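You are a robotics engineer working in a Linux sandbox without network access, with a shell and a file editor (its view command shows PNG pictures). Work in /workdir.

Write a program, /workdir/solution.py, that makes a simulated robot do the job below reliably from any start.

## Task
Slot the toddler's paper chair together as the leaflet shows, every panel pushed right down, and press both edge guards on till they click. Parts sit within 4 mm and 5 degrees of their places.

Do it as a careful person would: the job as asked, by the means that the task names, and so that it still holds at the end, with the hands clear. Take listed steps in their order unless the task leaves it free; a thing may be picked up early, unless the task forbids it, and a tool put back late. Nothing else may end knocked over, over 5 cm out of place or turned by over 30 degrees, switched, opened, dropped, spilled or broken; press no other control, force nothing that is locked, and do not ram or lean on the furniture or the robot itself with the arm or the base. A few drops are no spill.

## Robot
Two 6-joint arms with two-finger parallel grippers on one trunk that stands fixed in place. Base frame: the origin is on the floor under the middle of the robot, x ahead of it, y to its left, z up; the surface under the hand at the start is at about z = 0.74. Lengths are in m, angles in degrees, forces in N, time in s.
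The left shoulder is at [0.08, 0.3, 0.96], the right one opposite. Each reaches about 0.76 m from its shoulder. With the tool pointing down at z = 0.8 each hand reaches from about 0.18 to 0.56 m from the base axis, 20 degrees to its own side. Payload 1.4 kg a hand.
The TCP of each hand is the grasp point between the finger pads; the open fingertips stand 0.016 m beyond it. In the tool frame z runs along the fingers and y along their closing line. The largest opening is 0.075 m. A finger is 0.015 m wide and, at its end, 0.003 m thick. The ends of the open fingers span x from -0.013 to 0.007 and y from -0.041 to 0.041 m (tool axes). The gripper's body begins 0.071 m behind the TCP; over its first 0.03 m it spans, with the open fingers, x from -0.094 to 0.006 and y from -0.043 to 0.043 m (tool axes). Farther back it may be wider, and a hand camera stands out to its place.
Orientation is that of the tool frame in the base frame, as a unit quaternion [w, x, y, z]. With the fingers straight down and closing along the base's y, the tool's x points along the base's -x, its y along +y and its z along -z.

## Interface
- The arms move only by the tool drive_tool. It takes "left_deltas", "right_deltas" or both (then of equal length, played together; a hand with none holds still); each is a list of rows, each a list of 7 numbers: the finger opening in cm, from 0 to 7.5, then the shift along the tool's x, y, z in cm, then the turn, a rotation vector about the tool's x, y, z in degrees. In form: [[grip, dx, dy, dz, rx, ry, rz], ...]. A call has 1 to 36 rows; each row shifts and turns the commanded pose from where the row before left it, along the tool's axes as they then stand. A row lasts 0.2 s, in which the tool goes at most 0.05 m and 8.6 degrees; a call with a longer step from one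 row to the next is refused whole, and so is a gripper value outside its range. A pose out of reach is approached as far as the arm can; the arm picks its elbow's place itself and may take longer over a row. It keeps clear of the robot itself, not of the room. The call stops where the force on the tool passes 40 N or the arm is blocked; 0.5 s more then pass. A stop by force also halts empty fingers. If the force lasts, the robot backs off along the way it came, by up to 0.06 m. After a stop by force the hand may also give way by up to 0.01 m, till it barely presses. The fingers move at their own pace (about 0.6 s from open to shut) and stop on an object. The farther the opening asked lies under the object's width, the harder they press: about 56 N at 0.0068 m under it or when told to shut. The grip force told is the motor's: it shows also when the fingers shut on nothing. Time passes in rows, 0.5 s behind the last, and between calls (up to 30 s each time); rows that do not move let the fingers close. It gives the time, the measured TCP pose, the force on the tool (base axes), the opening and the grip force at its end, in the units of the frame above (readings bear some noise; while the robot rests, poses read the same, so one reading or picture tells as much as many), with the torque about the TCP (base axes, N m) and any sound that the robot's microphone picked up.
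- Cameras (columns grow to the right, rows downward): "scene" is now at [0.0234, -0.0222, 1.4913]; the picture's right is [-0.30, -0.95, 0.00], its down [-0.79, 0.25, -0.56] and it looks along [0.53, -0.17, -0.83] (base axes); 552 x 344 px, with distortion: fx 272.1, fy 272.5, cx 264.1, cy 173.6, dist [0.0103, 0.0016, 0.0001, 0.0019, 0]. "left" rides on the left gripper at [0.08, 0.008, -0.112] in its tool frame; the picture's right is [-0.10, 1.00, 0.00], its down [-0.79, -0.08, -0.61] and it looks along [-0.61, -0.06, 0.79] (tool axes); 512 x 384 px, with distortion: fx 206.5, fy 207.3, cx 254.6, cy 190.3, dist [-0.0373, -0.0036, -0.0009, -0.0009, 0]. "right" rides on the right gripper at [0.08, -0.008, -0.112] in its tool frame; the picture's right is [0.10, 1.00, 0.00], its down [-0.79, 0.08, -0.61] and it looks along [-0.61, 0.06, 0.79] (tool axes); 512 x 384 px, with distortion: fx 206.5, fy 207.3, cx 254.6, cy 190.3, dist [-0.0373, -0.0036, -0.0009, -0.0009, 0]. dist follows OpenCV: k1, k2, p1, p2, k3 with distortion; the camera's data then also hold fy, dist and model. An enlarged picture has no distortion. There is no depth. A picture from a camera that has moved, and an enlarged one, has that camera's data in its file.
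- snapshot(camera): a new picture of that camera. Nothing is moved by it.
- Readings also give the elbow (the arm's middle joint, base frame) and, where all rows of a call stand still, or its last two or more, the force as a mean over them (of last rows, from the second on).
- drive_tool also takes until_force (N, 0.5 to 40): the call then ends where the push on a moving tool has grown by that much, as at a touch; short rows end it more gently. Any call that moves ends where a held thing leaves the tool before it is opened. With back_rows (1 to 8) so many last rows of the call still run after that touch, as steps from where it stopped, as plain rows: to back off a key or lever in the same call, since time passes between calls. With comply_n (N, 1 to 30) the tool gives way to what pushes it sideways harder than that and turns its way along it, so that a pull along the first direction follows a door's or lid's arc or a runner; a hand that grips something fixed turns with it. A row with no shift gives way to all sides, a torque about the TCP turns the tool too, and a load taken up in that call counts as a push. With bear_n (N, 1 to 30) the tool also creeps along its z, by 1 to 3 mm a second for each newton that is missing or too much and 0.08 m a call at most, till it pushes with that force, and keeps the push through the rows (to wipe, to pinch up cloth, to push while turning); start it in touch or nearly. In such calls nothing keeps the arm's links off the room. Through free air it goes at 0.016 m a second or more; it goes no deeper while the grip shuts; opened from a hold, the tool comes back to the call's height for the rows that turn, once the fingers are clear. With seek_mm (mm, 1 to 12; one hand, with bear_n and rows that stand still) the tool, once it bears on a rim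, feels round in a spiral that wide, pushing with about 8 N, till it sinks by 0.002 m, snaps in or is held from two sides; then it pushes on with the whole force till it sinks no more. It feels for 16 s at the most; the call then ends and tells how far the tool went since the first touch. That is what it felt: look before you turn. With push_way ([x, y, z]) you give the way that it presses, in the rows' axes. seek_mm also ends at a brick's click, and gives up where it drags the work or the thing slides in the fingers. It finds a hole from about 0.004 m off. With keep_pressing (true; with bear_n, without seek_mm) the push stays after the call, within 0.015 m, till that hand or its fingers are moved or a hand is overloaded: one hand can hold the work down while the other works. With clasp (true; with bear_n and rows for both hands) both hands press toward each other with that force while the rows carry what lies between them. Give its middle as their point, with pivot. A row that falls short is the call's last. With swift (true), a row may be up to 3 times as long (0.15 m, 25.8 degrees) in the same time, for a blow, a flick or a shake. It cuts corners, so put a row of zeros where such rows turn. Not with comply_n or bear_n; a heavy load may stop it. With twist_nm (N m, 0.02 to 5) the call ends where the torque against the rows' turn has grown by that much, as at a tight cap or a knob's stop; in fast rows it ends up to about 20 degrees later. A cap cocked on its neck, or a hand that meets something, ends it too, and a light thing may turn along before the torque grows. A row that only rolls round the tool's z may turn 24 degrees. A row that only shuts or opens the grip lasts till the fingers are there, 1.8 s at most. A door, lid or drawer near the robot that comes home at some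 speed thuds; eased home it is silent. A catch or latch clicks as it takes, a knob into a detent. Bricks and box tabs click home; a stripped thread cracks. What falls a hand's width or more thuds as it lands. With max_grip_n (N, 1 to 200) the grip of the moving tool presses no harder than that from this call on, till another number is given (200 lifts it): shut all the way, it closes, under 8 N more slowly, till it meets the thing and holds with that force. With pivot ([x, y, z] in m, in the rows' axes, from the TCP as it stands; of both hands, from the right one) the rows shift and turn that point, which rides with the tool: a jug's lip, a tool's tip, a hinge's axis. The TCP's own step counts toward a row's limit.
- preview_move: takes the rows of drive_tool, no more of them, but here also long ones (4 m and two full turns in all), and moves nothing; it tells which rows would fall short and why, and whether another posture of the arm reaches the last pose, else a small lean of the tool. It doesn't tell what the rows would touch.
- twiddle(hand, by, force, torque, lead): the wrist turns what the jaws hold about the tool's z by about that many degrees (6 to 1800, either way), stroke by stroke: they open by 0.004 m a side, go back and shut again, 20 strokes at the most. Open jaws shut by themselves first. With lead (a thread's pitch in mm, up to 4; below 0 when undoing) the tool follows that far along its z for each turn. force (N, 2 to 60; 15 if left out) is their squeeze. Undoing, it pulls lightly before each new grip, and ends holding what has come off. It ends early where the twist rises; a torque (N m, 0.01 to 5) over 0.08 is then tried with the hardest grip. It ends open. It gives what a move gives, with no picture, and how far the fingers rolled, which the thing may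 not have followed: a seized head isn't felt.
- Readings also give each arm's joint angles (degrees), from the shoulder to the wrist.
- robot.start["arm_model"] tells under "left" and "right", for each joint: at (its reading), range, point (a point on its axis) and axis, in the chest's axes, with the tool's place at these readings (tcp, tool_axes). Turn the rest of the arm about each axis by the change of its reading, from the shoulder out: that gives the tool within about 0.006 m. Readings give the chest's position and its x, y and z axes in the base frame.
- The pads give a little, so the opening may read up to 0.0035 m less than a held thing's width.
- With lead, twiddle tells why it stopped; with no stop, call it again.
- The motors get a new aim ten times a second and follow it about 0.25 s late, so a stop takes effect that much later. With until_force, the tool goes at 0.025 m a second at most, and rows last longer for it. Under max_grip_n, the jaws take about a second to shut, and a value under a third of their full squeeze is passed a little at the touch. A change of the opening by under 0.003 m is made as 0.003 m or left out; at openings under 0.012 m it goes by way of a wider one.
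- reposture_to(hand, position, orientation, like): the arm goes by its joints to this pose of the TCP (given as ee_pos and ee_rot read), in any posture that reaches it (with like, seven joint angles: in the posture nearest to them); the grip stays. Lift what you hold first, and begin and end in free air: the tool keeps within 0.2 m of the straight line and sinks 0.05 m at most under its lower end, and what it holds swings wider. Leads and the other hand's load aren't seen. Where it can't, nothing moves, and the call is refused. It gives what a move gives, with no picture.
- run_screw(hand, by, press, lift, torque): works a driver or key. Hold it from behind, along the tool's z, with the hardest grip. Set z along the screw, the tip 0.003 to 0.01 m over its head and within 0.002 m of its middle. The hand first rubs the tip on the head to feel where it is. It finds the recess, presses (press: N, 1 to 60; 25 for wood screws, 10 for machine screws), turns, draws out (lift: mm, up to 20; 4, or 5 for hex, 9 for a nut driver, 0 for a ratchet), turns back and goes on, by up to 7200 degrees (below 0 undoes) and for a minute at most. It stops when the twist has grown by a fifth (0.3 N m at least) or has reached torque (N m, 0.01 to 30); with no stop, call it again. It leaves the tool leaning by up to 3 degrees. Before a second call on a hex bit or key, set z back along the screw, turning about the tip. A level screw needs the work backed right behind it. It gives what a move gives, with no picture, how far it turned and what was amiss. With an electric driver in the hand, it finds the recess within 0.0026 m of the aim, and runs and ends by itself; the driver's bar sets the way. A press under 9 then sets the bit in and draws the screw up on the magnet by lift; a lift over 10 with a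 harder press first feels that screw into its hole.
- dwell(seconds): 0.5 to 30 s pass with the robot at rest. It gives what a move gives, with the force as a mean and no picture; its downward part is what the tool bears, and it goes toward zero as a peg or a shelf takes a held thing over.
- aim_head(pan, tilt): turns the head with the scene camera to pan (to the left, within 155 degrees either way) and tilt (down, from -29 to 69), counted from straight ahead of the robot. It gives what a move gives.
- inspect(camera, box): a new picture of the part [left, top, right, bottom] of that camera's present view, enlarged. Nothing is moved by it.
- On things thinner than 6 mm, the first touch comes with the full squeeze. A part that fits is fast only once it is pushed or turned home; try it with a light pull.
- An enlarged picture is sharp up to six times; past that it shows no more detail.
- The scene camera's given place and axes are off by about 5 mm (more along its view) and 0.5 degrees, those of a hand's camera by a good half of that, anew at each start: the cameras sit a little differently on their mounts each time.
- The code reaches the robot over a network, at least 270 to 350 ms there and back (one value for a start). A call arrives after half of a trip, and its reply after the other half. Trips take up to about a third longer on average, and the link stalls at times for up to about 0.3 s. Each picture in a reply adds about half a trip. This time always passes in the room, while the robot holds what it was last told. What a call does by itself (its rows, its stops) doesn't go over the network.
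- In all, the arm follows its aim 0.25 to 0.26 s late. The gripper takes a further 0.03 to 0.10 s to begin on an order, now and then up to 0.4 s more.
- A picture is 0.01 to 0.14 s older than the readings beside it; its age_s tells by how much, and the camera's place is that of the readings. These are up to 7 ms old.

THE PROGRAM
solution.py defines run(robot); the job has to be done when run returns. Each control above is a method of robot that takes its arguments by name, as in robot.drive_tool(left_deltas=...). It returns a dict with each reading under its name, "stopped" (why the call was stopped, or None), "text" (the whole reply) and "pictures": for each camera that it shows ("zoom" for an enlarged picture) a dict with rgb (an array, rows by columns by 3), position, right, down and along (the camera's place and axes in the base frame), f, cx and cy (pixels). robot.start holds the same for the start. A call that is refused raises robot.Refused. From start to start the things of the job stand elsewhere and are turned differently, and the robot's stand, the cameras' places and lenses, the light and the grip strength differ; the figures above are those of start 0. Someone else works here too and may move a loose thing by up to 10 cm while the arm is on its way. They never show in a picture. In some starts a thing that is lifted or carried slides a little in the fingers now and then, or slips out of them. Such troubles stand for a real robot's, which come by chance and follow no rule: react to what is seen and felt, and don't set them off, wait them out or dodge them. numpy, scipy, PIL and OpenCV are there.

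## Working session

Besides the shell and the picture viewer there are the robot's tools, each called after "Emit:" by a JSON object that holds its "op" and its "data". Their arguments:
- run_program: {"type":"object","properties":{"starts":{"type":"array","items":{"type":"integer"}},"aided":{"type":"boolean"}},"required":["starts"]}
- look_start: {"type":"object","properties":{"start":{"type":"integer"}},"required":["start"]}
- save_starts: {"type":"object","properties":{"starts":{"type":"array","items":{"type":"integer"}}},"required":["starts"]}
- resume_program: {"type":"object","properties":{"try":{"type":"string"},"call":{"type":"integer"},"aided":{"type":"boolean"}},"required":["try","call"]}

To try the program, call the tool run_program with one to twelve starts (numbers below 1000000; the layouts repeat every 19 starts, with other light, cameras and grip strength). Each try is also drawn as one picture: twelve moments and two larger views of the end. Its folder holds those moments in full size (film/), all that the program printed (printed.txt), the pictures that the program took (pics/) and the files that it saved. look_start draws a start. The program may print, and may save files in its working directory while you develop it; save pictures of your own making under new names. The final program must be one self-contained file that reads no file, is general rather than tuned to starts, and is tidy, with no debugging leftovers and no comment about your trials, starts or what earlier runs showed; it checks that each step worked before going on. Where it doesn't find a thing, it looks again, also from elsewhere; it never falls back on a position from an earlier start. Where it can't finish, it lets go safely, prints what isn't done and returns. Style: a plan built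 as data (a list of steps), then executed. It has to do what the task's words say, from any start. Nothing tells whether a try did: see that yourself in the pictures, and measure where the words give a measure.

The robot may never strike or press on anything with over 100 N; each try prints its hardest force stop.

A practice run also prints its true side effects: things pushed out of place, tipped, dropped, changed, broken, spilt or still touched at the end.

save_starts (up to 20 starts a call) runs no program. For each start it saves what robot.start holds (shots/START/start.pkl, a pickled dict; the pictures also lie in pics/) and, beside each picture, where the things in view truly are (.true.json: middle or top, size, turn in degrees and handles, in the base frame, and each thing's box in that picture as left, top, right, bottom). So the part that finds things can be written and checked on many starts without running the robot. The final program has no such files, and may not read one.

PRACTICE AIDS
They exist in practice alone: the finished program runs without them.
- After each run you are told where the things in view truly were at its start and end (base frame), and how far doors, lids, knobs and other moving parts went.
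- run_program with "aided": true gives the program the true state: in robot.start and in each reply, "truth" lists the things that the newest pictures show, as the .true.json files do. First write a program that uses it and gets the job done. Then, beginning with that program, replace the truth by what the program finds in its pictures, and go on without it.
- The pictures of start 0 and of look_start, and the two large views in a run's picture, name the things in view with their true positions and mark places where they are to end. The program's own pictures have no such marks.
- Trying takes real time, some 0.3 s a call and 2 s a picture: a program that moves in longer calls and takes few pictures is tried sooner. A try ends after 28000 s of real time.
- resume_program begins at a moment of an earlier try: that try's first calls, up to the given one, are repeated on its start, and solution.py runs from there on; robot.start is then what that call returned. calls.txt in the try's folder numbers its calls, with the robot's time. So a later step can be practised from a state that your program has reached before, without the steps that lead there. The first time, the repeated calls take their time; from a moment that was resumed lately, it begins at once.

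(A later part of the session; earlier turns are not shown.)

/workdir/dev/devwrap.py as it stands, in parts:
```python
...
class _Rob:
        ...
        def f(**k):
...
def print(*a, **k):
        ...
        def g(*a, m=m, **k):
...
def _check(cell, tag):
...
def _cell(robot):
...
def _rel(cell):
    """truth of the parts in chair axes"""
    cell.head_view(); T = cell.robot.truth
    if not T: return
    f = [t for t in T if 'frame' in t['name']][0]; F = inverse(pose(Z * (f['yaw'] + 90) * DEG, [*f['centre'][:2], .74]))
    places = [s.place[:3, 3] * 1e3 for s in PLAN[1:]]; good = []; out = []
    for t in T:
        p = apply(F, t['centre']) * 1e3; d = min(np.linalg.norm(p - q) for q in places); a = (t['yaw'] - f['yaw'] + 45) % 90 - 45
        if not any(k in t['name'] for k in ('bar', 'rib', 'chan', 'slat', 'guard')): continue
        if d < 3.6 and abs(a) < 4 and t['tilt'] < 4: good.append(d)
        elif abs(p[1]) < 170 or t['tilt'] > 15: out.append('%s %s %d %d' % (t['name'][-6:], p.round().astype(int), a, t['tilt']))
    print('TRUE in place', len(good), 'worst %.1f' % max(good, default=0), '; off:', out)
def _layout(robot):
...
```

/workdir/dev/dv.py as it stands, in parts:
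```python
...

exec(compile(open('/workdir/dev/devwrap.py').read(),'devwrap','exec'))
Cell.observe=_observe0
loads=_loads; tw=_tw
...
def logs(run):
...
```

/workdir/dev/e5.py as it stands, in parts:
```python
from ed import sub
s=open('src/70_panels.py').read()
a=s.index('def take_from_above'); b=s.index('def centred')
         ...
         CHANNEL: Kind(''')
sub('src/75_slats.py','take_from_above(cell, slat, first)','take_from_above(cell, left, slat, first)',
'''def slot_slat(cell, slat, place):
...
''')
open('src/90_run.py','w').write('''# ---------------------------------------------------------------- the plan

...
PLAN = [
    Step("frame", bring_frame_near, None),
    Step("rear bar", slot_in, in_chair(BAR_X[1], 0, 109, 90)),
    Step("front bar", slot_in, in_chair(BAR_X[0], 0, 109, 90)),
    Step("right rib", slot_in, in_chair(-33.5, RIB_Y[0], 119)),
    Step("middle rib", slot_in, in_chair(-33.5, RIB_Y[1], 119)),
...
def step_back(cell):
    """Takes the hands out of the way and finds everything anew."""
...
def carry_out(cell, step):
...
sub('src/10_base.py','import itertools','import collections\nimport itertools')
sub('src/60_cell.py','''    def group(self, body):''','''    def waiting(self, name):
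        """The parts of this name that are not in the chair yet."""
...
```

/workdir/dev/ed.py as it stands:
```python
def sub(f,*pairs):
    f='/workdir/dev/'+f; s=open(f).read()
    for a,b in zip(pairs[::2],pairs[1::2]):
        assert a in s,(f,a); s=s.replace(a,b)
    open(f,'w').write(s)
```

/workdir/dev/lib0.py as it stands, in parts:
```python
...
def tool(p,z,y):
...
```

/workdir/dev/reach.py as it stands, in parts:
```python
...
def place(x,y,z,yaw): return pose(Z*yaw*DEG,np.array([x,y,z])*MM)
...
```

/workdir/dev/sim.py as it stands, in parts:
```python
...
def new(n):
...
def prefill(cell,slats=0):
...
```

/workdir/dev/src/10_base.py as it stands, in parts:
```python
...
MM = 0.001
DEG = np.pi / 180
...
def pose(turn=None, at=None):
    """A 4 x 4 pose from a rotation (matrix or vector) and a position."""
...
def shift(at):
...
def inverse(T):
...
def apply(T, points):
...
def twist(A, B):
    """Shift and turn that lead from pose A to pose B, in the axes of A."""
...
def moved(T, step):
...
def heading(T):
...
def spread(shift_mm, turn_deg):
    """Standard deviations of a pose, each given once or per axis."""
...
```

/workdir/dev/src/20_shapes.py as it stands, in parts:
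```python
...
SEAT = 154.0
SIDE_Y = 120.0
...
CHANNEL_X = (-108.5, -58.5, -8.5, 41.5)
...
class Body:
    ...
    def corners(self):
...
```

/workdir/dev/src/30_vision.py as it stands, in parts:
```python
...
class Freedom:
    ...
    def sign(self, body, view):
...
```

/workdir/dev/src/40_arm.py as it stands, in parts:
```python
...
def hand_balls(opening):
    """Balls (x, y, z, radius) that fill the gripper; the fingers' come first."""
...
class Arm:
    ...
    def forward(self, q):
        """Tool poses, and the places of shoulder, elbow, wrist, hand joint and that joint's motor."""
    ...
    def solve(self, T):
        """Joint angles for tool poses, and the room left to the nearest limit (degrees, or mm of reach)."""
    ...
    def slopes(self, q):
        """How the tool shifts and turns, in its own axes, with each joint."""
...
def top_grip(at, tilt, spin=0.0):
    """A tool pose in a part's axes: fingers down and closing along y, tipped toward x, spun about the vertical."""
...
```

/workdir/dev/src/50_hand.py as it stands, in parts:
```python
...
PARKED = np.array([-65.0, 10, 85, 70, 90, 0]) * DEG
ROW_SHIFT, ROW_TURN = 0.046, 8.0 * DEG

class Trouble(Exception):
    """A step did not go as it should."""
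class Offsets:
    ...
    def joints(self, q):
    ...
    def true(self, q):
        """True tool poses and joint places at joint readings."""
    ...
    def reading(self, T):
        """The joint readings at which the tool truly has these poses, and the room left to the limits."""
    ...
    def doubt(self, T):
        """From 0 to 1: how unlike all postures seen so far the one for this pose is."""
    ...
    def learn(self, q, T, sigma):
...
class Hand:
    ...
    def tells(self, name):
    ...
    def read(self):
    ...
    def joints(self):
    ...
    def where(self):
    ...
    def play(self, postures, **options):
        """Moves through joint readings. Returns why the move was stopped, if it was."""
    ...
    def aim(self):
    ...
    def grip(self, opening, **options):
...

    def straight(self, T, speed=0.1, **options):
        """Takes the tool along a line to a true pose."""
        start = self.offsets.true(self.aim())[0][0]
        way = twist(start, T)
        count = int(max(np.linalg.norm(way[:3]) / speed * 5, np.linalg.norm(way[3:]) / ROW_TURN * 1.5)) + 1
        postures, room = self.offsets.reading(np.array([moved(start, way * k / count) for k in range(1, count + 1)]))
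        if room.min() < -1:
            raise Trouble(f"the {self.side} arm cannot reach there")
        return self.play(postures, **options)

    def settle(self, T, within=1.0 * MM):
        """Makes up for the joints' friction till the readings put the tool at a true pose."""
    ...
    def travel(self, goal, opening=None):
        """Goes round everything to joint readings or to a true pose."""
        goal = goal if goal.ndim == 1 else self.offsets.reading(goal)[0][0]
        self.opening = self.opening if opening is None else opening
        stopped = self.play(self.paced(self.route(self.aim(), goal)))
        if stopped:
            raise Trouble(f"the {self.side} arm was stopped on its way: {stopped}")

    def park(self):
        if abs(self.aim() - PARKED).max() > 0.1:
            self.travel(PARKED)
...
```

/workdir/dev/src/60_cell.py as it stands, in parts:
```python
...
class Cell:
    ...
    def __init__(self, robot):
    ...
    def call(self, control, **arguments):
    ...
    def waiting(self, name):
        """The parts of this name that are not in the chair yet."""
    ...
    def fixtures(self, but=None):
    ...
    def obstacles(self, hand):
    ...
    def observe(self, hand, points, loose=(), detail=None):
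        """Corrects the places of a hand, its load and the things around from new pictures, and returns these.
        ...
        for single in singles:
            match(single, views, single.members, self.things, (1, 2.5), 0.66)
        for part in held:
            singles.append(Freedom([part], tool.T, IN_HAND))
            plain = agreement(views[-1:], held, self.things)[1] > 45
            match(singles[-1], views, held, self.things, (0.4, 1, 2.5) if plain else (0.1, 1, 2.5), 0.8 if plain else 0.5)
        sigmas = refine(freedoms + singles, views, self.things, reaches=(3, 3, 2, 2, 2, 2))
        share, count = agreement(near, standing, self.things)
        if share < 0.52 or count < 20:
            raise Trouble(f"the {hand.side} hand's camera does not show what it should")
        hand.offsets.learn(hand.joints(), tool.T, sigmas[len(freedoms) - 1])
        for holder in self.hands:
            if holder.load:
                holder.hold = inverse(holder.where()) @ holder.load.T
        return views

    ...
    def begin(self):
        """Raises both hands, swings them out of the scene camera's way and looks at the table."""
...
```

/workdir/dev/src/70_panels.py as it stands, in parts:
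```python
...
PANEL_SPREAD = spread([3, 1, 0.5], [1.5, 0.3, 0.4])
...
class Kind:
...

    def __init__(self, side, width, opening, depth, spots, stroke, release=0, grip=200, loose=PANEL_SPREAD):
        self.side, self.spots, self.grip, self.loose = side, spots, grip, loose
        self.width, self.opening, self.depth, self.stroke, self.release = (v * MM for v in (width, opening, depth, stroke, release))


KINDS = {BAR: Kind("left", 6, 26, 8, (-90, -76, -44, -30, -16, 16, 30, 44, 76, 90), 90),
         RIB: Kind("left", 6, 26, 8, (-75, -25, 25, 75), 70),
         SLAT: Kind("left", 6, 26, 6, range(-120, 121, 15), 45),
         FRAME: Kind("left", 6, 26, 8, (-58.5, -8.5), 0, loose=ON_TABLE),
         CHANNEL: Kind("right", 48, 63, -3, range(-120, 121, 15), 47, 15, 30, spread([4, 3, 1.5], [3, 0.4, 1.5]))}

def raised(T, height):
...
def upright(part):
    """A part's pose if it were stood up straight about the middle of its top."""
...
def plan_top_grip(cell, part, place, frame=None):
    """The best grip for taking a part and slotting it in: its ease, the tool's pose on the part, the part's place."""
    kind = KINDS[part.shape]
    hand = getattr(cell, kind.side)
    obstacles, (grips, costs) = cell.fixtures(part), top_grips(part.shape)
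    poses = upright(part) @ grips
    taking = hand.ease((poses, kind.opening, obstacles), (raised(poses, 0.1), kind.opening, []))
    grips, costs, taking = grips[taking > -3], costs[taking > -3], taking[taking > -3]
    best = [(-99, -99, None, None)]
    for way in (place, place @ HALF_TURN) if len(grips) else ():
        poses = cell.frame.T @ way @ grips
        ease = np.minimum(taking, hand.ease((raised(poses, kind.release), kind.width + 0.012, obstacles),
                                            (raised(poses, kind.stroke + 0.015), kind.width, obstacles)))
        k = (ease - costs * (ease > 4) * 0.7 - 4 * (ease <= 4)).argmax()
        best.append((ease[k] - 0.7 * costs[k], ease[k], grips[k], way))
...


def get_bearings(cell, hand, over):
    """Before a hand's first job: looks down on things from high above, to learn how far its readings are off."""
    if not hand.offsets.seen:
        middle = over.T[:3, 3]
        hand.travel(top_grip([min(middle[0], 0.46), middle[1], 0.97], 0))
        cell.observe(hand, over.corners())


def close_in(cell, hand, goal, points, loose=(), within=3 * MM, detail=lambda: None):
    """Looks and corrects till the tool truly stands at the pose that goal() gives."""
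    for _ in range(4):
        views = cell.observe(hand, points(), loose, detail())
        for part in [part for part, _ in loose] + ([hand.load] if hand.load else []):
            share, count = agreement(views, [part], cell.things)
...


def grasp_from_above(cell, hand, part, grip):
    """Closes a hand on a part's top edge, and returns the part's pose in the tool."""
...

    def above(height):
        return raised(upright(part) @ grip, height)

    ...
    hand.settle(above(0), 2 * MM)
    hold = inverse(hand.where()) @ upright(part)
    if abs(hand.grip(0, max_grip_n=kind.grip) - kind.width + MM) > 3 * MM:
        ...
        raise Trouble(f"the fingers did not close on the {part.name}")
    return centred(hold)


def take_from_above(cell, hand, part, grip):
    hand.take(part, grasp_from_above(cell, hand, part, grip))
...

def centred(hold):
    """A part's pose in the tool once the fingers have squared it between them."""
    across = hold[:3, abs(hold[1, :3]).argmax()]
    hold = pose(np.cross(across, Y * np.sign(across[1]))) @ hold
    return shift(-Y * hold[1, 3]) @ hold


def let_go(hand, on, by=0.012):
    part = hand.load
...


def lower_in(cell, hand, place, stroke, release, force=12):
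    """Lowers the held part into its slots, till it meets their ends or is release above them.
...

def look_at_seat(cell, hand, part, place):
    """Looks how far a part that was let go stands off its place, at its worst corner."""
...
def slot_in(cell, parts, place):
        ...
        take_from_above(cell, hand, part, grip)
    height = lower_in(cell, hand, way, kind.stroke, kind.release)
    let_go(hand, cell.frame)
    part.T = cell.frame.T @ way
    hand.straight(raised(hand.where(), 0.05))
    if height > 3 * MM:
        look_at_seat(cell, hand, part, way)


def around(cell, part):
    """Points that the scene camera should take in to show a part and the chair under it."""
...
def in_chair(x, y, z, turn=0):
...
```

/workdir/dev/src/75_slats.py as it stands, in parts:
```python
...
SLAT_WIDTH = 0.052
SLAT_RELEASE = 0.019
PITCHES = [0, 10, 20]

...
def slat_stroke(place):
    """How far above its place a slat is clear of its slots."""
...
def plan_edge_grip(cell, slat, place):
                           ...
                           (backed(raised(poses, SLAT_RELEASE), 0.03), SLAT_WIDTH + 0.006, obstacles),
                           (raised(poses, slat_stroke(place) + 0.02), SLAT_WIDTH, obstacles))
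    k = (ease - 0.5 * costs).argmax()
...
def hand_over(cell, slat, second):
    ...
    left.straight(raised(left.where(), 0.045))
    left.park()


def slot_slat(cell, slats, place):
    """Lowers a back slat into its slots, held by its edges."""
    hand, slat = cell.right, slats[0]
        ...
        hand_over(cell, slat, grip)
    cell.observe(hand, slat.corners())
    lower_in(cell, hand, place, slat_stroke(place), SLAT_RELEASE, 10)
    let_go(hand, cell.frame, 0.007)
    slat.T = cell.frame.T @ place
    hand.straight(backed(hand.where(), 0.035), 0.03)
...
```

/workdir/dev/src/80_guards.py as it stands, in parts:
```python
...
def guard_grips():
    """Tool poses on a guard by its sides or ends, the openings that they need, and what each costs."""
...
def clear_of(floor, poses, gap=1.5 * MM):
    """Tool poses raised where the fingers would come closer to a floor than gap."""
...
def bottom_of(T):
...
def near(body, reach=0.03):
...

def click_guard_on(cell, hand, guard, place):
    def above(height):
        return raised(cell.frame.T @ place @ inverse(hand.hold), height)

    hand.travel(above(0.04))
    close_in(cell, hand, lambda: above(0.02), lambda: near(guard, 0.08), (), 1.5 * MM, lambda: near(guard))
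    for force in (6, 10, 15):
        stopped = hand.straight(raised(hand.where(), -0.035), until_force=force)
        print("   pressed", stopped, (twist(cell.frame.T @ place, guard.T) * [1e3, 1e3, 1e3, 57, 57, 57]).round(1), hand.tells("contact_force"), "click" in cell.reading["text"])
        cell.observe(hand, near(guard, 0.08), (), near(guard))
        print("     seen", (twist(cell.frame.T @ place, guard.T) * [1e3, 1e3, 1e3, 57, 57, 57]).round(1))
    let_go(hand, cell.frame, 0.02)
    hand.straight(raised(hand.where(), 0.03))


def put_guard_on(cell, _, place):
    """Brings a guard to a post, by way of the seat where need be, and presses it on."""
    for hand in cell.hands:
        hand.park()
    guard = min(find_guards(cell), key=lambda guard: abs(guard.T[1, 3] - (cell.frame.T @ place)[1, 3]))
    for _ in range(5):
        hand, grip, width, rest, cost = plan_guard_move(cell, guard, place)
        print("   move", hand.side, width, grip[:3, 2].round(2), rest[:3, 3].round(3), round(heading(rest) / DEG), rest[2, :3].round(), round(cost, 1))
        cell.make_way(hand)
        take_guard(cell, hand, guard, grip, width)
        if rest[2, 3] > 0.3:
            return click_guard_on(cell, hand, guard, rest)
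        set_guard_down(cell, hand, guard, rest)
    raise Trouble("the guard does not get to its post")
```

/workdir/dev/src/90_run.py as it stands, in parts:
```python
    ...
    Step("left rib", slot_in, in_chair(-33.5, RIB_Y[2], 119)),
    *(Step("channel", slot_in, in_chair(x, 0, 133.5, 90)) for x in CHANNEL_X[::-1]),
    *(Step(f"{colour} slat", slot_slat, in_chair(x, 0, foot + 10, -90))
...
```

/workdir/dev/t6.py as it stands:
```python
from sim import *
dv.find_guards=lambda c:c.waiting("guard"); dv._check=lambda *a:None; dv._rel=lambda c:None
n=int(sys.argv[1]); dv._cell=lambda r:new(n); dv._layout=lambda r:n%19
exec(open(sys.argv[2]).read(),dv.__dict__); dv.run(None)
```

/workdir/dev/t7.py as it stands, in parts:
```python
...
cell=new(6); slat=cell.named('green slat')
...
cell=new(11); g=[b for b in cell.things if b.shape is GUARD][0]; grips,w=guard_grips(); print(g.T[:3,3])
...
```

View /workdir/pics/m.png

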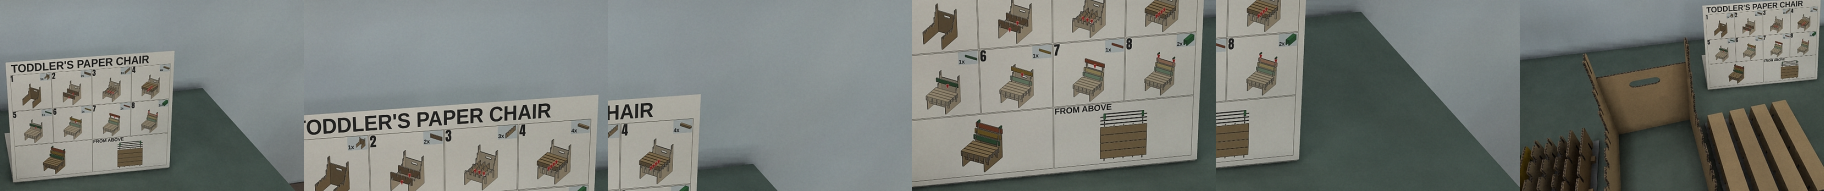

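```bash
cd /workdir/dev; cat > t12.py <<'E'
from dv import *
A=[]
for run in sys.argv[1:]:
  L=logs(run); cell=loads(open('/workdir/runs/%s/ck_begin.pkl'%run,'rb').read())
  for h,hand in enumerate(cell.hands):
    prev=None
    for n,name,k,r,cmd in L:
        rows=k.get(hand.side+'_deltas')
        if name!='drive_tool' or not rows or not cmd: continue
        cell.reading.update(r); q=hand.joints(); a=hand.arm.solve(cmd[h])[0][0]; R=hand.read()[:3,:3]
        w=np.r_[R.T@hand.tells('contact_force'),R.T@hand.tells('torque')]; tau=hand.arm.slopes(q).T@w
        cur=None if r['stopped'] or 'out of reach' in r['text'] else (q,q-a,tau,np.array(hand.tells('contact_force')))
        if cur and prev and abs(cur[0]-prev[0]).max()<.3: A.append(np.r_[cur[1]-prev[1],cur[2]-prev[2],cur[3]-prev[3],n])
        prev=cur
A=np.array(A); print(len(A))
for j in range(6):
    x,y=A[:,j],A[:,6+j]; big=abs(x)>1*DEG
    print(j,'K all %.1f'%(x@y/(x@x)),'r %.2f'%np.corrcoef(x,y)[0,1],'big',big.sum(),(y[big]/x[big]).round(1)[:14])
for a in A[np.linalg.norm(A[:,12:15],axis=1)>4]: print(int(a[-1]),(a[:6]/DEG).round(1),a[6:12].round(2),a[12:15])
E
python3 t12.py 011_start25 011_start27 010_start8 010_start11 010_start14 009_start3 009_start12 009_start8 009_start11 2>&1 | tail -30
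```

```text
258 [ 0.1 -0.  -0.4  0.2  0.2  0.4] [ 0.89  0.06  0.83  0.97 -0.1   0.2 ] [-4.7 -0.6  0. ]
259 [-0.1 -0.2  0.3 -0.3  0.1 -0.2] [-0.98 -0.45 -0.86 -0.74  0.06 -0.15] [ 4.  -0.1  1. ]
262 [ 0.2 -0.4  0.8 -0.3 -0.1 -0.3] [ 1.17  0.57  0.93  0.75 -0.05  0.16] [-4.   0.5 -1.2]
264 [ 0.  -0.6  1.4 -1.1  0.1  0.4] [-0.72 -0.47 -1.01 -0.93 -0.07 -0.16] [4.5 1.  1. ]
303 [ 0.   0.   0.5 -0.2  0.2  0.2] [ 0.53  1.22  1.36  0.73 -0.1   0.1 ] [-2.9 -0.9 -2.9]
493 [ 0.1  1.3  1.5  0.7 -0.1  0.6] [-0.99  0.99  1.52  0.72  0.38 -0.12] [-2.9 -3.3 -2.4]
512 [-0.3 -1.2 -1.3 -2.1 -0.2  0.8] [ 0.   -1.96 -0.9  -0.52  0.07  0.2 ] [-2.9 -1.6  2.3]
532 [-0.   0.3  0.2 -0.4 -0.1  0. ] [ 0.04  0.79  1.43  0.71  0.07 -0.1 ] [-4.2 -2.4 -2.6]
533 [ 0.1  0.1  0.2 -0.3  0.1 -0. ] [ 0.42 -0.17 -0.86 -0.44 -0.18  0.07] [3.3 2.7 1.4]
545 [-0.1  1.9  0.6  2.6 -0.   1. ] [-0.91  1.26  1.67  0.73  0.32  0.21] [-3.  -3.3 -3.1]
554 [-0.   1.6  1.9  1.   0.1  0.8] [ 0.34  2.28  1.03  0.45 -0.23  0.25] [ 2.8  2.2 -3.1]
558 [-0.2 -0.2 -0.2  0.5 -0.1  0.1] [ 0.25  0.21  1.19  0.68  0.06 -0.14] [-5.1 -2.5 -1.4]
559 [-0.1 -0.2 -0.3  0.4 -0.2  0. ] [-0.91 -1.01 -1.39 -0.72  0.15  0.16] [3.8 0.6 2.3]
575 [-0.3 -0.5 -0.6  1.8  0.9 -0.2] [-1.33 -0.07  0.6   0.31  0.45 -0.08] [-2.1 -3.5 -0.6]
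579 [-0.1  1.3  1.9  2.4 -0.3  1. ] [ 0.08  2.48  1.55  0.69 -0.24  0.21] [ 1.4  0.7 -3.7]
580 [-0.1 -1.1  1.1 -1.  -0.4  0. ] [-0.3  -0.27  0.43  0.39  0.18 -0.06] [-3.3 -2.5 -0.9]
599 [-0.1  1.5  1.3  2.  -0.1  1.1] [ 0.26  2.43  1.76  0.79 -0.19  0.24] [-0.1  0.2 -4. ]
610 [-0.   0.   0.1 -0.6 -0.1  0.1] [ 0.46 -1.37 -0.17 -0.09  0.02  0.11] [-4.9 -2.   0.8]
626 [ 0.1 -1.3 -1.3 -3.1  0.6 -0.9] [ 0.05 -2.89 -1.97 -0.96  0.14 -0.11] [-1.  -0.3  4.3]
630 [ 0.2 -0.1  0.3 -0.1  0.3 -0.2] [ 0.8   0.43 -0.71 -0.39 -0.35  0.03] [4.7 4.2 0.7]
631 [ 0.1 -0.1  0.2  0.4 -0.2  0.2] [-0.05 -0.77  0.43  0.25  0.19 -0.  ] [-5.2 -3.2 -0.2]
84 [ 0.2  1.  -1.   0.3  0.4  0.7] [-0.15 -0.78 -1.23 -0.85  0.08  0.1 ] [ 2.6 -2.2  2.1]
112 [0.2 0.1 0.  0.  0.2 0.2] [-0.52 -0.57 -1.26 -0.92  0.19  0.08] [ 3.7 -1.4  1.7]
179 [-0.1  0.1  1.2 -1.  -0.   0. ] [0.51 1.24 1.45 0.9  0.06 0.14] [-3.3 -1.4 -2.2]
206 [ 0.4  0.2 -0.5  0.5  0.1 -0.1] [-0.39 -0.18 -1.02 -1.06  0.04 -0.15] [3.9 2.6 0.6]
27 [ 0.3  0.2  0.1 -0.   0.3 -0.2] [ 0.14 -0.75 -1.75 -1.42 -0.17 -0.16] [ 5.1 -3.2  2.4]
28 [-0.  -0.1 -0.2  0.1 -0.1  0.2] [0.03 0.5  1.3  1.08 0.08 0.18] [-3.9  2.  -1.4]
57 [-0.1  0.4 -0.1 -0.  -0.1  0. ] [-0.45  1.01  1.12  0.12  0.06 -0.01] [-0.2  1.9 -3.7]
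98 [ 0.2  0.2 -0.3  0.2  0.1 -0.1] [-0.24 -0.84 -1.55 -1.03  0.02  0.08] [ 3.6 -2.1  2.3]
101 [-0.  -0.1 -0.4  0.3 -0.2  0.1] [ 0.06  0.67  1.38  0.93 -0.01 -0.11] [-3.1  2.4 -2. ]
```

```bash
cd /workdir/dev
python3 - <<'E'
from ed import sub
sub('src/50_hand.py',
'''    def straight(self, T, speed=0.1, **options):
        """Takes the tool along a line to a true pose."""
        start = self.offsets.true(self.aim())[0][0]
''','''    def straight(self, T, speed=0.1, onward=False, **options):
        """Takes the tool along a line to a true pose; onward keeps the lead that the command has over it."""
        lead = (self.aim() - self.joints()) * onward
        start = self.offsets.true(self.aim() - lead)[0][0]
''',
'''        return self.play(postures, **options)
''','''        return self.play(postures + lead, **options)

    def leaning(self, q, force):
        """The command at which the joints' springs push the tool straight down with a force."""
        down = -self.arm.forward(q)[0][0, 2, :3]
        return q + self.arm.slopes(q)[:3].T @ down * force / STIFFNESS

    def lean(self, T, force):
        """Pushes straight down with the tool, which something holds up at a true pose."""
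        goal = self.leaning(self.offsets.reading(T)[0][0], force)
        return self.play(np.linspace(self.aim(), goal, int(abs(goal - self.aim()).max() / (2.5 * DEG)) + 3)[1:])
''',
'''        goal = goal if goal.ndim == 1 else self.offsets.reading(goal)[0][0]
        self.opening =''','''        if goal.ndim == 2:
            (goal,), (room,) = self.offsets.reading(goal)
            if room < -1:
                raise Trouble(f"the {self.side} arm cannot reach there")
        self.opening =''',
'''on its way: {stopped}")
''','''on its way: {stopped}")
        lag = twist(self.command, self.read())
        self.command = moved(self.command, lag * np.clip(np.linalg.norm(lag * [1, 1, 1, 0.2, 0.2, 0.2]) / 0.012, 0.1, 1))
''',
'''ROW_SHIFT, ROW_TURN =''','''STIFFNESS = np.array([80.0, 80, 80, 10, 10, 10])  # N m per radian
ROW_SHIFT, ROW_TURN =''')
sub('src/60_cell.py',
'''        if share < 0.52 or count < 20:
            raise Trouble(f"the {hand.side} hand's camera does not show what it should")
        hand.offsets.learn(hand.joints(), tool.T, sigmas[len(freedoms) - 1])
''','''        if share > 0.52 and count >= 20:
            hand.offsets.learn(hand.joints(), tool.T, sigmas[len(freedoms) - 1])
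        elif count >= 100:
            raise Trouble(f"the {hand.side} hand's camera does not show what it should")
''')
s=open('src/70_panels.py').read()
a=s.index('def get_bearings'); b=s.index('def close_in')
s=s[:a]+'''def get_bearings(cell, hand, over):
    """Before a hand's first job: looks down on things from high above, to learn how far its readings are off."""
    if not hand.offsets.seen:
        middle = over.T[:3, 3]
        options = np.array(list(itertools.product((0, 0.04, 0.08, 0.12), (0, 0.04), (0, 10, 20, 30))))
        poses = np.array([top_grip([min(middle[0], 0.48) - back, middle[1], 0.96 + up], tilt * DEG) for back, up, tilt in options])
        q, room = hand.offsets.reading(poses)
        ease = np.minimum(room, hand.room(q, cell.obstacles(hand), hand_balls(0.075)) / MM - 30)
        hand.travel(poses[(ease.clip(None, 5) - options @ [20, 20, 0.08]).argmax()])
        cell.observe(hand, over.corners())


'''+s[b:]
a=s.index('def lower_in'); b=s.index('def look_at_seat')
s=s[:a]+'''def lower_in(cell, hand, place, catches, release, past=0.014):
    """Lowers the held part into its slots in stages, to release above its place.

    catches are the heights at which it can come down on a rim: first if it is off across, then if it is off along.
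    There it is lifted a little, looked at and tried beside that spot.
    """
    part, beside = hand.load, np.zeros(3)

    def above(height):
        return raised(cell.frame.T @ place @ shift(beside) @ inverse(hand.hold), height)

    def passes(catch):
        goal = max(catch - past, release)
        for height in (catch + 0.005, goal):
            hand.straight(above(height), onward=True)
            print("   lowered", round(height / MM), (twist(cell.frame.T @ place, part.T) * [1e3, 1e3, 1e3, 57, 57, 57]).round(1))
        return (part.T - cell.frame.T @ place)[2, 3] < max(goal + 0.004, catch - 0.007)

    hand.travel(shift(-cell.frame.T[:3, 0] * 0.01) @ above(catches[0] + 0.03 + 0.015 * hand.offsets.doubt(above(catches[0]))))
    close_in(cell, hand, lambda: above(catches[0] + 0.014), lambda: around(cell, part))
    for axis, catch in zip((1, 0), catches):
        nudges = iter((0, 3, -3, 6, -6))
        while not passes(catch):
            hand.straight(above(catch + 0.014))
            nudge = next(nudges, None)
            if nudge is None:
                hand.straight(above(catches[0] + 0.02))
                raise Trouble(f"the {part.name} does not go into its slots")
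            cell.observe(hand, around(cell, part))
            beside[axis] = nudge * MM
            hand.settle(above(catch + 0.014))
    if catches[-1] - past > release:
        hand.straight(above(release), onward=True)
        print("   lowered", round(release / MM), (twist(cell.frame.T @ place, part.T) * [1e3, 1e3, 1e3, 57, 57, 57]).round(1))


'''+s[b:]
open('src/70_panels.py','w').write(s)
sub('src/70_panels.py',
'''    def __init__(self, side, width, opening, depth, spots, stroke, release=0, grip=200, loose=PANEL_SPREAD):
        self.side, self.spots, self.grip, self.loose = side, spots, grip, loose
        self.width, self.opening, self.depth, self.stroke, self.release = (v * MM for v in (width, opening, depth, stroke, release))
''','''    def __init__(self, side, width, opening, depth, spots, catches=(), release=-1, grip=200, loose=PANEL_SPREAD):
        self.side, self.spots, self.grip, self.loose = side, spots, grip, loose
        self.width, self.opening, self.depth, self.release = (v * MM for v in (width, opening, depth, release))
        self.catches = np.array(catches) * MM
''',
'44, 76, 90), 90),','44, 76, 90), (90, 45)),','(-75, -25, 25, 75), 70),','(-75, -25, 25, 75), (70, 35)),','range(-120, 121, 15), 45),','range(-120, 121, 15)),',
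'(-58.5, -8.5), 0, loose','(-58.5, -8.5), loose','range(-120, 121, 15), 47, 15, 30,','range(-120, 121, 15), (47, 22), 15, 30,',
'raised(poses, kind.stroke + 0.015)','raised(poses, kind.catches[0] + 0.025)',
'''    poses = upright(part) @ grips
    taking =''','''    if abs(part.T[2, 1]) > 3 * DEG:
        grips, costs = np.vstack([grips, inverse(part.T) @ upright(part) @ grips]), np.r_[costs, costs + 3]
    poses = part.T @ grips
    taking =''',
'return raised(upright(part) @ grip, height)','return raised(part.T @ grip, height)',
'hold = inverse(hand.where()) @ upright(part)','hold = inverse(hand.where()) @ part.T',
'''    return centred(hold)


def take_from''','''    return centred(hold, kind.width)


def take_from''',
'''def centred(hold):
    """A part's pose in the tool once the fingers have squared it between them."""
    across = hold[:3, abs(hold[1, :3]).argmax()]
    hold = pose(np.cross(across, Y * np.sign(across[1]))) @ hold
    return shift(-Y * hold[1, 3]) @ hold
''','''def centred(hold, width):
    """A part's pose in the tool once the fingers have closed on it. They square only what is thin."""
    across = hold[:3, abs(hold[1, :3]).argmax()]
    hold = pose(np.cross(across, Y * np.sign(across[1])) * (width < 0.02)) @ hold
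    return shift(Y * hold[1, :3] @ inverse(hold)[:3, 3] * Y * 0 - Y * hold[1, 3]) @ hold
''',
'''    height = lower_in(cell, hand, way, kind.stroke, kind.release)
''','''    lower_in(cell, hand, way, kind.catches, kind.release)
''','''    if height > 3 * MM:
        look_at_seat(cell, hand, part, way)
''','''    look_at_seat(cell, hand, part, way)
''')
sub('src/90_run.py','for x in CHANNEL_X[::-1])','for x in CHANNEL_X)')
E
grep -n "centred" src/*.py
```

```text
src/70_panels.py:111:    return centred(hold, kind.width)
src/70_panels.py:120:def centred(hold, width):
src/80_guards.py:131:    hand.take(guard, centred(hold))
```

```bash
cd /workdir/dev; python3 - <<'E'
from ed import sub
s=open('src/70_panels.py').read()
a=s.index('def centred'); b=s.index('def let_go')
s=s[:a]+'''def centred(hold, width):
    """A part's pose in the tool once the fingers have closed on it. They square only what is thin."""
    across = hold[:3, abs(hold[1, :3]).argmax()]
    if width < 0.02:
        hold, across = pose(np.cross(across, Y * np.sign(across[1]))) @ hold, Y
    return shift(Y * (across @ (Z * 0.008 - hold[:3, 3])) / across[1]) @ hold


'''+s[b:]
open('src/70_panels.py','w').write(s)
sub('src/80_guards.py','centred(hold))','centred(hold, width))')
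sub('src/75_slats.py',
'''    left.park()
''','''    left.park()
    cell.observe(right, slat.corners())
''',
'''    cell.observe(hand, slat.corners())
    lower_in(cell, hand, place, slat_stroke(place), SLAT_RELEASE, 10)
    let_go(hand, cell.frame, 0.007)
''','''    lower_in(cell, hand, place, [slat_stroke(place)], slat_stroke(place) - SLAT_GUIDED, SLAT_GUIDED)
    hand.grip(SLAT_WIDTH + 0.003)
    hand.straight(raised(cell.frame.T @ place @ inverse(hand.hold), SLAT_RELEASE), 0.05, onward=True)
    print("   loose", (twist(cell.frame.T @ place, slat.T) * [1e3, 1e3, 1e3, 57, 57, 57]).round(1))
    let_go(hand, cell.frame, 0.004)
''',
'SLAT_RELEASE = 0.019\n','SLAT_GUIDED = 0.022\nSLAT_RELEASE = 0.018\n',
'''    """Lowers a back slat into its slots, held by its edges."""''','''    """Lowers a back slat into its slots by its edges; once they guide it, it only rests on the lower finger."""''',
'slat_stroke(place) + 0.02)','slat_stroke(place) + 0.025)')
sub('devwrap.py',"""        p = apply(F, t['centre']) * 1e3; d = min(np.linalg.norm(p - q) for q in places); a = (t['yaw'] - f['yaw'] + 45) % 90 - 45
        if not any(k in t['name'] for k in ('bar', 'rib', 'chan', 'slat', 'guard')): continue
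""","""        if not any(k in t['name'] for k in ('bar', 'rib', 'chan', 'slat', 'guard')) or 'yaw' not in t: continue
        p = apply(F, t['centre']) * 1e3; d = min(np.linalg.norm(p - q) for q in places); a = (t['yaw'] - f['yaw'] + 45) % 90 - 45
""")
E
cat > t13.py <<'E'
from sim import *
# guard press: which grips are feasible and how soft
for n in map(int,sys.argv[1:]):
    c=new(n); prefill(c,3); print('layout',n,c.frame.T[:2,3].round(2),round(heading(c.frame.T)/DEG),[(g.T[:2,3].round(2),round(g.T[2,2])) for g in c.waiting('guard')])
    grips,widths=guard_grips(); grips=grips[widths<.02]
    for y in (-120,120):
      P=clear_of(.74+.33,c.frame.T@in_chair(131.5,y,338.5)@grips)
      for h in c.hands:
        e=h.ease((raised(P,.035),.03,[]),(P,.025,c.fixtures())); q=h.offsets.reading(P)[0]; o=[]
        for k in np.flatnonzero(e>0):
            F=[f for f in range(0,41,2) if h.arm.solve(h.arm.forward(h.leaning(q[k],f))[0])[1][0]>-1]
            lead=(h.leaning(q[k],10)-q[k])/DEG
            o.append('%s%d e%d F%d l%d'%('s' if k>18 else '',(k%19)*10-90,e[k],max(F),abs(lead).max()))
        print('  ',y,h.side[0],' | '.join(o))
E
python3 t13.py 2 3 4 6 7 8 10 11 12 18
```

```text
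layout 2 [ 0.41 -0.02] 9 [(array([0.29, 0.36]), 1), (array([0.27, 0.3 ]), 0)]
   -120 l 90 e8 F40 l8
   -120 r 50 e9 F40 l8 | 60 e12 F40 l10 | 70 e12 F40 l11 | 80 e12 F40 l12 | 90 e12 F40 l13
   120 l 50 e12 F40 l7 | 60 e12 F40 l8 | 70 e12 F40 l9 | 80 e12 F40 l10 | 90 e12 F40 l10
   120 r 70 e4 F40 l9 | 80 e12 F40 l10 | 90 e12 F40 l11
layout 3 [0.37 0.08] 7 [(array([0.24, 0.43]), 0), (array([0.24, 0.38]), 1)]
   -120 l 70 e12 F40 l8 | 80 e12 F40 l9 | 90 e12 F40 l9
   -120 r 50 e2 F40 l7 | 60 e12 F40 l9 | 70 e12 F40 l10 | 80 e12 F40 l11 | 90 e12 F40 l11
   120 l 40 e12 F40 l6 | 50 e12 F40 l8 | 60 e12 F40 l9 | 70 e12 F40 l11 | 80 e12 F40 l12 | 90 e12 F40 l12
   120 r 90 e6 F40 l9
layout 4 [ 0.44 -0.02] -7 [(array([0.28, 0.31]), 1), (array([0.28, 0.26]), 0)]
   -120 l 90 e12 F40 l10
   -120 r 50 e10 F40 l8 | 60 e12 F40 l9 | 70 e12 F40 l10 | 80 e12 F40 l11 | 90 e12 F40 l12
   120 l 60 e12 F40 l10 | 70 e12 F40 l11 | 80 e12 F40 l12 | 90 e12 F40 l13
   120 r 80 e1 F40 l9 | 90 e12 F40 l9
layout 6 [0.47 0.03] 3 [(array([0.32, 0.33]), 1), (array([0.32, 0.28]), 1)]
   -120 l 90 e12 F40 l10
   -120 r 60 e8 F40 l9 | 70 e12 F40 l11 | 80 e12 F40 l12 | 90 e12 F40 l12
   120 l 60 e12 F40 l9 | 70 e12 F40 l11 | 80 e12 F40 l12 | 90 e12 F40 l12
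   120 r 
layout 7 [ 0.45 -0.05] -2 [(array([0.32, 0.28]), 1), (array([0.29, 0.21]), 0)]
   -120 l 
   -120 r 50 e9 F40 l8 | 60 e12 F40 l10 | 70 e12 F40 l11 | 80 e12 F40 l12 | 90 e12 F40 l12
   120 l 60 e12 F40 l9 | 70 e12 F40 l10 | 80 e12 F40 l11 | 90 e12 F40 l12
   120 r 80 e12 F40 l10 | 90 e12 F40 l10
layout 8 [0.42 0.05] 4 [(array([0.26, 0.38]), 1), (array([0.26, 0.33]), 1)]
   -120 l 80 e12 F40 l9 | 90 e12 F40 l9
   -120 r 60 e12 F40 l9 | 70 e12 F40 l10 | 80 e12 F40 l11 | 90 e12 F40 l12
   120 l 50 e12 F40 l8 | 60 e12 F40 l9 | 70 e12 F40 l11 | 80 e12 F40 l12 | 90 e12 F40 l12
   120 r 90 e5 F40 l10
layout 10 [ 0.43 -0.06] 2 [(array([0.23, 0.28]), 0), (array([0.26, 0.25]), 1)]
   -120 l 
   -120 r 50 e12 F40 l8 | 60 e12 F40 l10 | 70 e12 F40 l11 | 80 e12 F40 l12 | 90 e12 F40 l13
   120 l 60 e12 F40 l9 | 70 e12 F40 l10 | 80 e12 F40 l11 | 90 e12 F40 l11
   120 r 70 e6 F40 l9 | 80 e12 F40 l10 | 90 e12 F40 l10
layout 11 [ 0.49 -0.  ] 3 [(array([0.33, 0.34]), 1), (array([0.32, 0.29]), 1)]
   -120 l 
   -120 r 60 e6 F40 l10 | 70 e12 F40 l11 | 80 e12 F40 l12 | 90 e12 F40 l13
   120 l 60 e9 F40 l9 | 70 e12 F40 l11 | 80 e12 F40 l12 | 90 e12 F40 l12
   120 r 90 e4 F40 l11
layout 12 [0.41 0.02] -9 [(array([0.27, 0.35]), 1), (array([0.26, 0.3 ]), 1)]
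   -120 l 70 e2 F40 l9 | 80 e12 F40 l10 | 90 e12 F40 l10
   -120 r 50 e12 F40 l7 | 60 e12 F40 l8 | 70 e12 F40 l9 | 80 e12 F40 l10 | 90 e12 F40 l11
   120 l 50 e8 F40 l8 | 60 e12 F40 l10 | 70 e12 F40 l11 | 80 e12 F40 l12 | 90 e12 F40 l13
   120 r 90 e10 F40 l8
layout 18 [0.43 0.02] -6 [(array([0.34, 0.34]), 1), (array([0.33, 0.3 ]), 0)]
   -120 l 80 e12 F40 l10 | 90 e12 F40 l10
   -120 r 50 e6 F40 l7 | 60 e12 F40 l9 | 70 e12 F40 l10 | 80 e12 F40 l11 | 90 e12 F40 l11
   120 l 50 e5 F40 l8 | 60 e12 F40 l10 | 70 e12 F40 l11 | 80 e12 F40 l12 | 90 e12 F40 l13
   120 r 90 e6 F40 l9
```

```bash
cd /workdir/dev; python3 - <<'E'
from ed import sub
s=open('src/80_guards.py').read()
a=s.index('def click_guard_on'); b=s.index('def put_guard_on')
s=s[:a]+'''def click_guard_on(cell, hand, guard, place):
    def above(height):
        return raised(cell.frame.T @ place @ inverse(hand.hold), height)

    def tell(*what):
        q = hand.joints()
        R = hand.read()[:3, :3]
        tau = hand.arm.slopes(q).T @ np.r_[R.T @ hand.tells("contact_force"), R.T @ hand.tells("torque")]
        print("   press", *what, (twist(cell.frame.T @ place, guard.T) * [1e3, 1e3, 1e3, 57, 57, 57]).round(1), hand.tells("contact_force"),
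              ((q - hand.aim()) / DEG).round(1), tau.round(1), "click" in cell.reading["text"])

    hand.travel(above(0.045))
    close_in(cell, hand, lambda: above(0.026), lambda: near(guard, 0.08), (), 1.5 * MM, lambda: near(guard))
    for height in (0.018, 0.002):
        hand.straight(above(height), onward=True)
        tell(height)
    for force in (3, 6, 9, 12, 16, 20, 25):
        height = (guard.T - cell.frame.T @ place)[2, 3]
        stopped = hand.lean(above(height), force)
        tell(force, stopped)
        clicked = "click" in cell.reading["text"]
        if stopped or clicked or np.linalg.norm(twist(cell.frame.T @ place, guard.T)[:2]) > 0.008:
            break
    hand.lean(hand.where(), 0)
    tell(0)
    cell.observe(hand, near(guard, 0.08), (), near(guard))
    tell("seen")
    let_go(hand, cell.frame, 0.02)
    hand.straight(raised(hand.where(), 0.03))
    cell.observe(hand, near(guard, 0.08), [(guard, spread(2, 3))], near(guard))
    tell("left")


'''+s[b:]
open('src/80_guards.py','w').write(s)
E
cat > x4.py <<'E'


def run(robot):
    cell=_cell(robot)
    try:
        if not _CK:
            cell.begin(); cell.next=0; _check(cell,'begin')
        for k in [k for k in (0,6,7,12,13,14) if k>=cell.next]:
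            print('   ####',k,PLAN[k].part)
            try: carry_out(cell,PLAN[k])
            except Trouble as t:
                print(t)
                if any(h.load for h in cell.hands): break
                step_back(cell)
            cell.next=k+1; _check(cell,str(k))
        for h in cell.hands: h.park()
    except Exception: print(_tb.format_exc()[-500:])
    _rel(cell)
E
(time python3 t6.py 8 x4.py) 2>&1 | grep -v "lowered\|seated\|press" | cut -c1-150 & (time python3 t6.py 5 x4.py) 2>&1 | grep -v "lowered\|seated\|press" | cut -c1-150 > /tmp/o5; wait; cat /tmp/o5
```

```text
   #### 0 frame
   frame 10.0 False
   #### 6 channel
   grip 12 0 15
   #### 7 channel
   grip 12 0 20
   #### 12 red slat
   edge grip 12.0 [ 0.    -0.006 -0.   ] [0. 1. 0.]
   loose [-0.  0. 18. -0. -0.  0.]
   #### 13 guard
guard: no way is found to bring a guard to its post
guard: no way is found to bring a guard to its post
guard: no way is found to bring a guard to its post
gave up on the guard
   #### 14 guard
guard: no way is found to bring a guard to its post
guard: no way is found to bring a guard to its post
guard: no way is found to bring a guard to its post
gave up on the guard

real	0m50.984s
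user	0m50.292s
sys	0m0.600s
   #### 0 frame
   frame 8.8 [-30.  15.   0.   0.   0.   4.]
   dragged [0. 0. 0. 0. 0. 0.]
   frame 10.0 False
   #### 6 channel
   grip 12 -120 30
   #### 7 channel
   grip 12 0 30
   #### 12 red slat
   edge grip 12.0 [ 0.    -0.006 -0.   ] [0. 1. 0.]
   loose [-0.  0. 18. -0. -0. -0.]
   #### 13 guard
guard: no way is found to bring a guard to its post
guard: no way is found to bring a guard to its post
guard: no way is found to bring a guard to its post
gave up on the guard
   #### 14 guard
guard: no way is found to bring a guard to its post
guard: no way is found to bring a guard to its post
guard: no way is found to bring a guard to its post
gave up on the guard

real	1m9.150s
user	1m7.915s
sys	0m1.428s
```

```bash
cd /workdir/dev; cat > t14.py <<'E'
from sim import *
for n in map(int,sys.argv[1:]):
    c=new(n); grips,widths=guard_grips(); print('layout',n)
    for g in c.waiting('guard'):
        P=clear_of(bottom_of(g.T),g.T@grips); e=np.array([c.left.ease((raised(P[k:k+1],.035),w+.024,[]),(P[k:k+1],w+.024,c.fixtures(g)))[0] for k,w in enumerate(widths)])
        print('  ',apply(inverse(c.stand.T),g.T[:3,3]).round(3),round(heading(inverse(c.stand.T)@g.T)/DEG),g.T[2,:3].round(),[(k//19,k%19*10-90,round(e[k])) for k in np.flatnonzero(e>0).tolist()])
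E
python3 t14.py 0 1 2 3 4 5 6 7 8 9 10 11 12 13 14 15 16 17 18 | cut -c1-200
```

```text
layout 0
   [-0.131  0.018  0.015] 119 [0. 1. 0.] []
   [-0.125 -0.055  0.015] 28 [0. 1. 0.] []
layout 1
   [-0.119  0.014  0.017] 0 [0. 0. 1.] []
   [-0.12  -0.034  0.017] 0 [0. 0. 1.] [(0, 10, 0), (0, 20, 3), (0, 30, 3), (0, 40, 3), (0, 50, 3)]
layout 2
   [-0.121  0.013  0.017] 0 [0. 0. 1.] []
   [-0.127 -0.052  0.015] 1 [ 0. -1.  0.] [(2, 80, 0), (2, 90, 3)]
layout 3
   [-0.132  0.01   0.015] -6 [ 0. -1.  0.] []
   [-0.121 -0.036  0.017] 0 [0. 0. 1.] []
layout 4
   [-0.12   0.013  0.017] 0 [0. 0. 1.] []
   [-0.132 -0.037  0.015] -158 [ 0. -1.  0.] []
layout 5
   [-0.14   0.009  0.015] -55 [0. 1. 0.] [(2, -70, 1), (2, -60, 7), (2, -50, 11), (2, -40, 9)]
   [-0.12  -0.037  0.017] 0 [0. 0. 1.] [(0, 20, 1), (0, 30, 1), (0, 40, 1), (0, 50, 1)]
layout 6
   [-0.12   0.013  0.017] 0 [0. 0. 1.] []
   [-0.12  -0.035  0.017] 0 [0. 0. 1.] [(0, 20, 2)]
layout 7
   [-0.12   0.013  0.017] 0 [0. 0. 1.] []
   [-0.146 -0.055  0.015] -99 [0. 1. 0.] []
layout 8
   [-0.12   0.012  0.017] 0 [0. 0. 1.] []
   [-0.12  -0.036  0.017] 0 [0. 0. 1.] []
layout 9
   [-0.118  0.013  0.017] 0 [0. 0. 1.] []
   [-0.131 -0.037  0.015] -40 [0. 1. 0.] []
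layout 10
   [-0.154 -0.003  0.015] -93 [0. 1. 0.] []
   [-0.12  -0.035  0.017] 0 [0. 0. 1.] []
layout 11
   [-0.12   0.012  0.017] 0 [0. 0. 1.] []
   [-0.12  -0.036  0.017] 0 [0. 0. 1.] [(0, 20, 1)]
layout 12
   [-0.12   0.012  0.017] 0 [0. 0. 1.] []
   [-0.12  -0.036  0.017] 0 [0. 0. 1.] []
layout 13
   [-0.12   0.014  0.017] 0 [0. 0. 1.] []
   [-0.145 -0.038  0.015] -145 [0. 1. 0.] [(2, -70, 2), (2, -60, 7), (2, -50, 12), (2, -40, 5), (3, 90, 7)]
layout 14
   [-0.143  0.013  0.015] -173 [ 0. -1.  0.] [(2, 90, 2)]
   [-0.137 -0.041  0.015] 179 [ 0. -1.  0.] [(3, -90, 11), (3, -80, 11), (3, -70, 1)]
layout 15
   [-0.121  0.012  0.017] 0 [0. 0. 1.] [(3, 20, 0), (3, 30, 1)]
   [-0.121 -0.036  0.017] 0 [0. 0. 1.] [(0, 20, 2), (0, 30, 2), (0, 40, 2)]
layout 16
   [-0.099 -0.001  0.015] 162 [0. 1. 0.] []
   [-0.146 -0.041  0.015] -85 [ 0. -1.  0.] []
layout 17
   [-0.112  0.01   0.015] -3 [0. 1. 0.] []
   [-0.139 -0.048  0.015] 98 [ 0. -1.  0.] []
layout 18
   [-0.118  0.014  0.017] 0 [0. 0. 1.] []
   [-0.133 -0.025  0.015] 173 [0. 1. 0.] [(2, -60, 2), (3, 90, 4)]
```

```bash
cd /workdir/dev; cat > x5.py <<'E'


def run(robot):
    cell=_cell(robot)
    try:
        cell.begin(); cell.next=0; _check(cell,'begin')
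        carry_out(cell,PLAN[0])
        hand=cell.hands[_layout(robot) in (1,5)]
        grips=np.array([top_grip(np.array([-58.5,-hand.arm.sign*SIDE_Y,SEAT-8])*MM,t*DEG) for t in (60,50,40,30)]+[top_grip(np.array([-58.5,hand.arm.sign*SIDE_Y,SEAT-8])*MM,t*DEG) for t in (60,50,40,30)])
        e=hand.ease((cell.frame.T@grips,.026,cell.fixtures()),(raised(cell.frame.T@grips,.07),.026,[])); k=(e.clip(None,8)-np.arange(8)%4-np.arange(8)*.1).argmax()
        get_bearings(cell,hand,cell.frame)
        grasp_from_above(cell,hand,cell.frame,grips[k]); T=hand.where()
        for f in (0,6,12,18,26,12,0):
            st=hand.lean(T,f); cell.call('dwell',seconds=0.6)
            q=hand.joints(); R=hand.read()[:3,:3]
            tau=hand.arm.slopes(q).T@np.r_[R.T@hand.tells("contact_force"),R.T@hand.tells("torque")]
            print('   lean',k,f,st,((hand.where()-T)[:3,3]*1e3).round(1),(twist(T,hand.where())[3:]/DEG).round(1),hand.tells("contact_force"),((q-hand.aim())/DEG).round(1),tau.round(2))
        hand.grip(.026); hand.straight(raised(hand.where(),.05))
    except Exception: print(_tb.format_exc()[-500:])
E
python3 t6.py 13 x5.py | cut -c1-150; python3 build.py x5.py
```

```text
   frame 8.5 [-60. -15.   0.   0.   0.   0.]
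   dragged [0. 0. 0. 0. 0. 0.]
   frame 10.0 False
   lean 0 0 None [-0.  0.  0.] [-0.  0.  0.] [0.0, 0.5, 0.1] [ 0. -0.  0. -0.  0.  0.] [-0.09 -0.01  0.11  0.06  0.02 -0.04]
   lean 0 6 None [-15.1  17.  -31.1] [-1.1  5.8  5.1] [0.0, 0.5, 0.1] [ 0. -0.  0. -0.  0.  0.] [-0.08  0.    0.12  0.07  0.02 -0.04]
   lean 0 12 None [-31.9  36.9 -59.2] [-2.4 11.8  9.9] [0.0, 0.5, 0.1] [ 0.  0.  0.  0.  0. -0.] [-0.07  0.02  0.14  0.08  0.02 -0.05]
   lean 0 18 None [-50.1  59.3 -83.7] [-3.8 17.9 14.6] [0.0, 0.5, 0.1] [ 0.  0.  0. -0.  0.  0.] [-0.07  0.03  0.15  0.09  0.02 -0.05]
   lean 0 26 None [ -76.3   92.3 -110.5] [-5.9 26.2 20.4] [0.0, 0.5, 0.1] [ 0.  0.  0. -0.  0.  0.] [-0.05  0.05  0.17  0.1   0.02 -0.06]
   lean 0 12 None [-31.9  36.9 -59.2] [-2.4 11.8  9.9] [0.0, 0.5, 0.1] [0. 0. 0. 0. 0. 0.] [-0.07  0.02  0.14  0.08  0.02 -0.05]
   lean 0 0 None [0. 0. 0.] [-0.  0.  0.] [0.0, 0.5, 0.1] [ 0. -0.  0.  0.  0.  0.] [-0.09 -0.01  0.11  0.06  0.02 -0.04]
```

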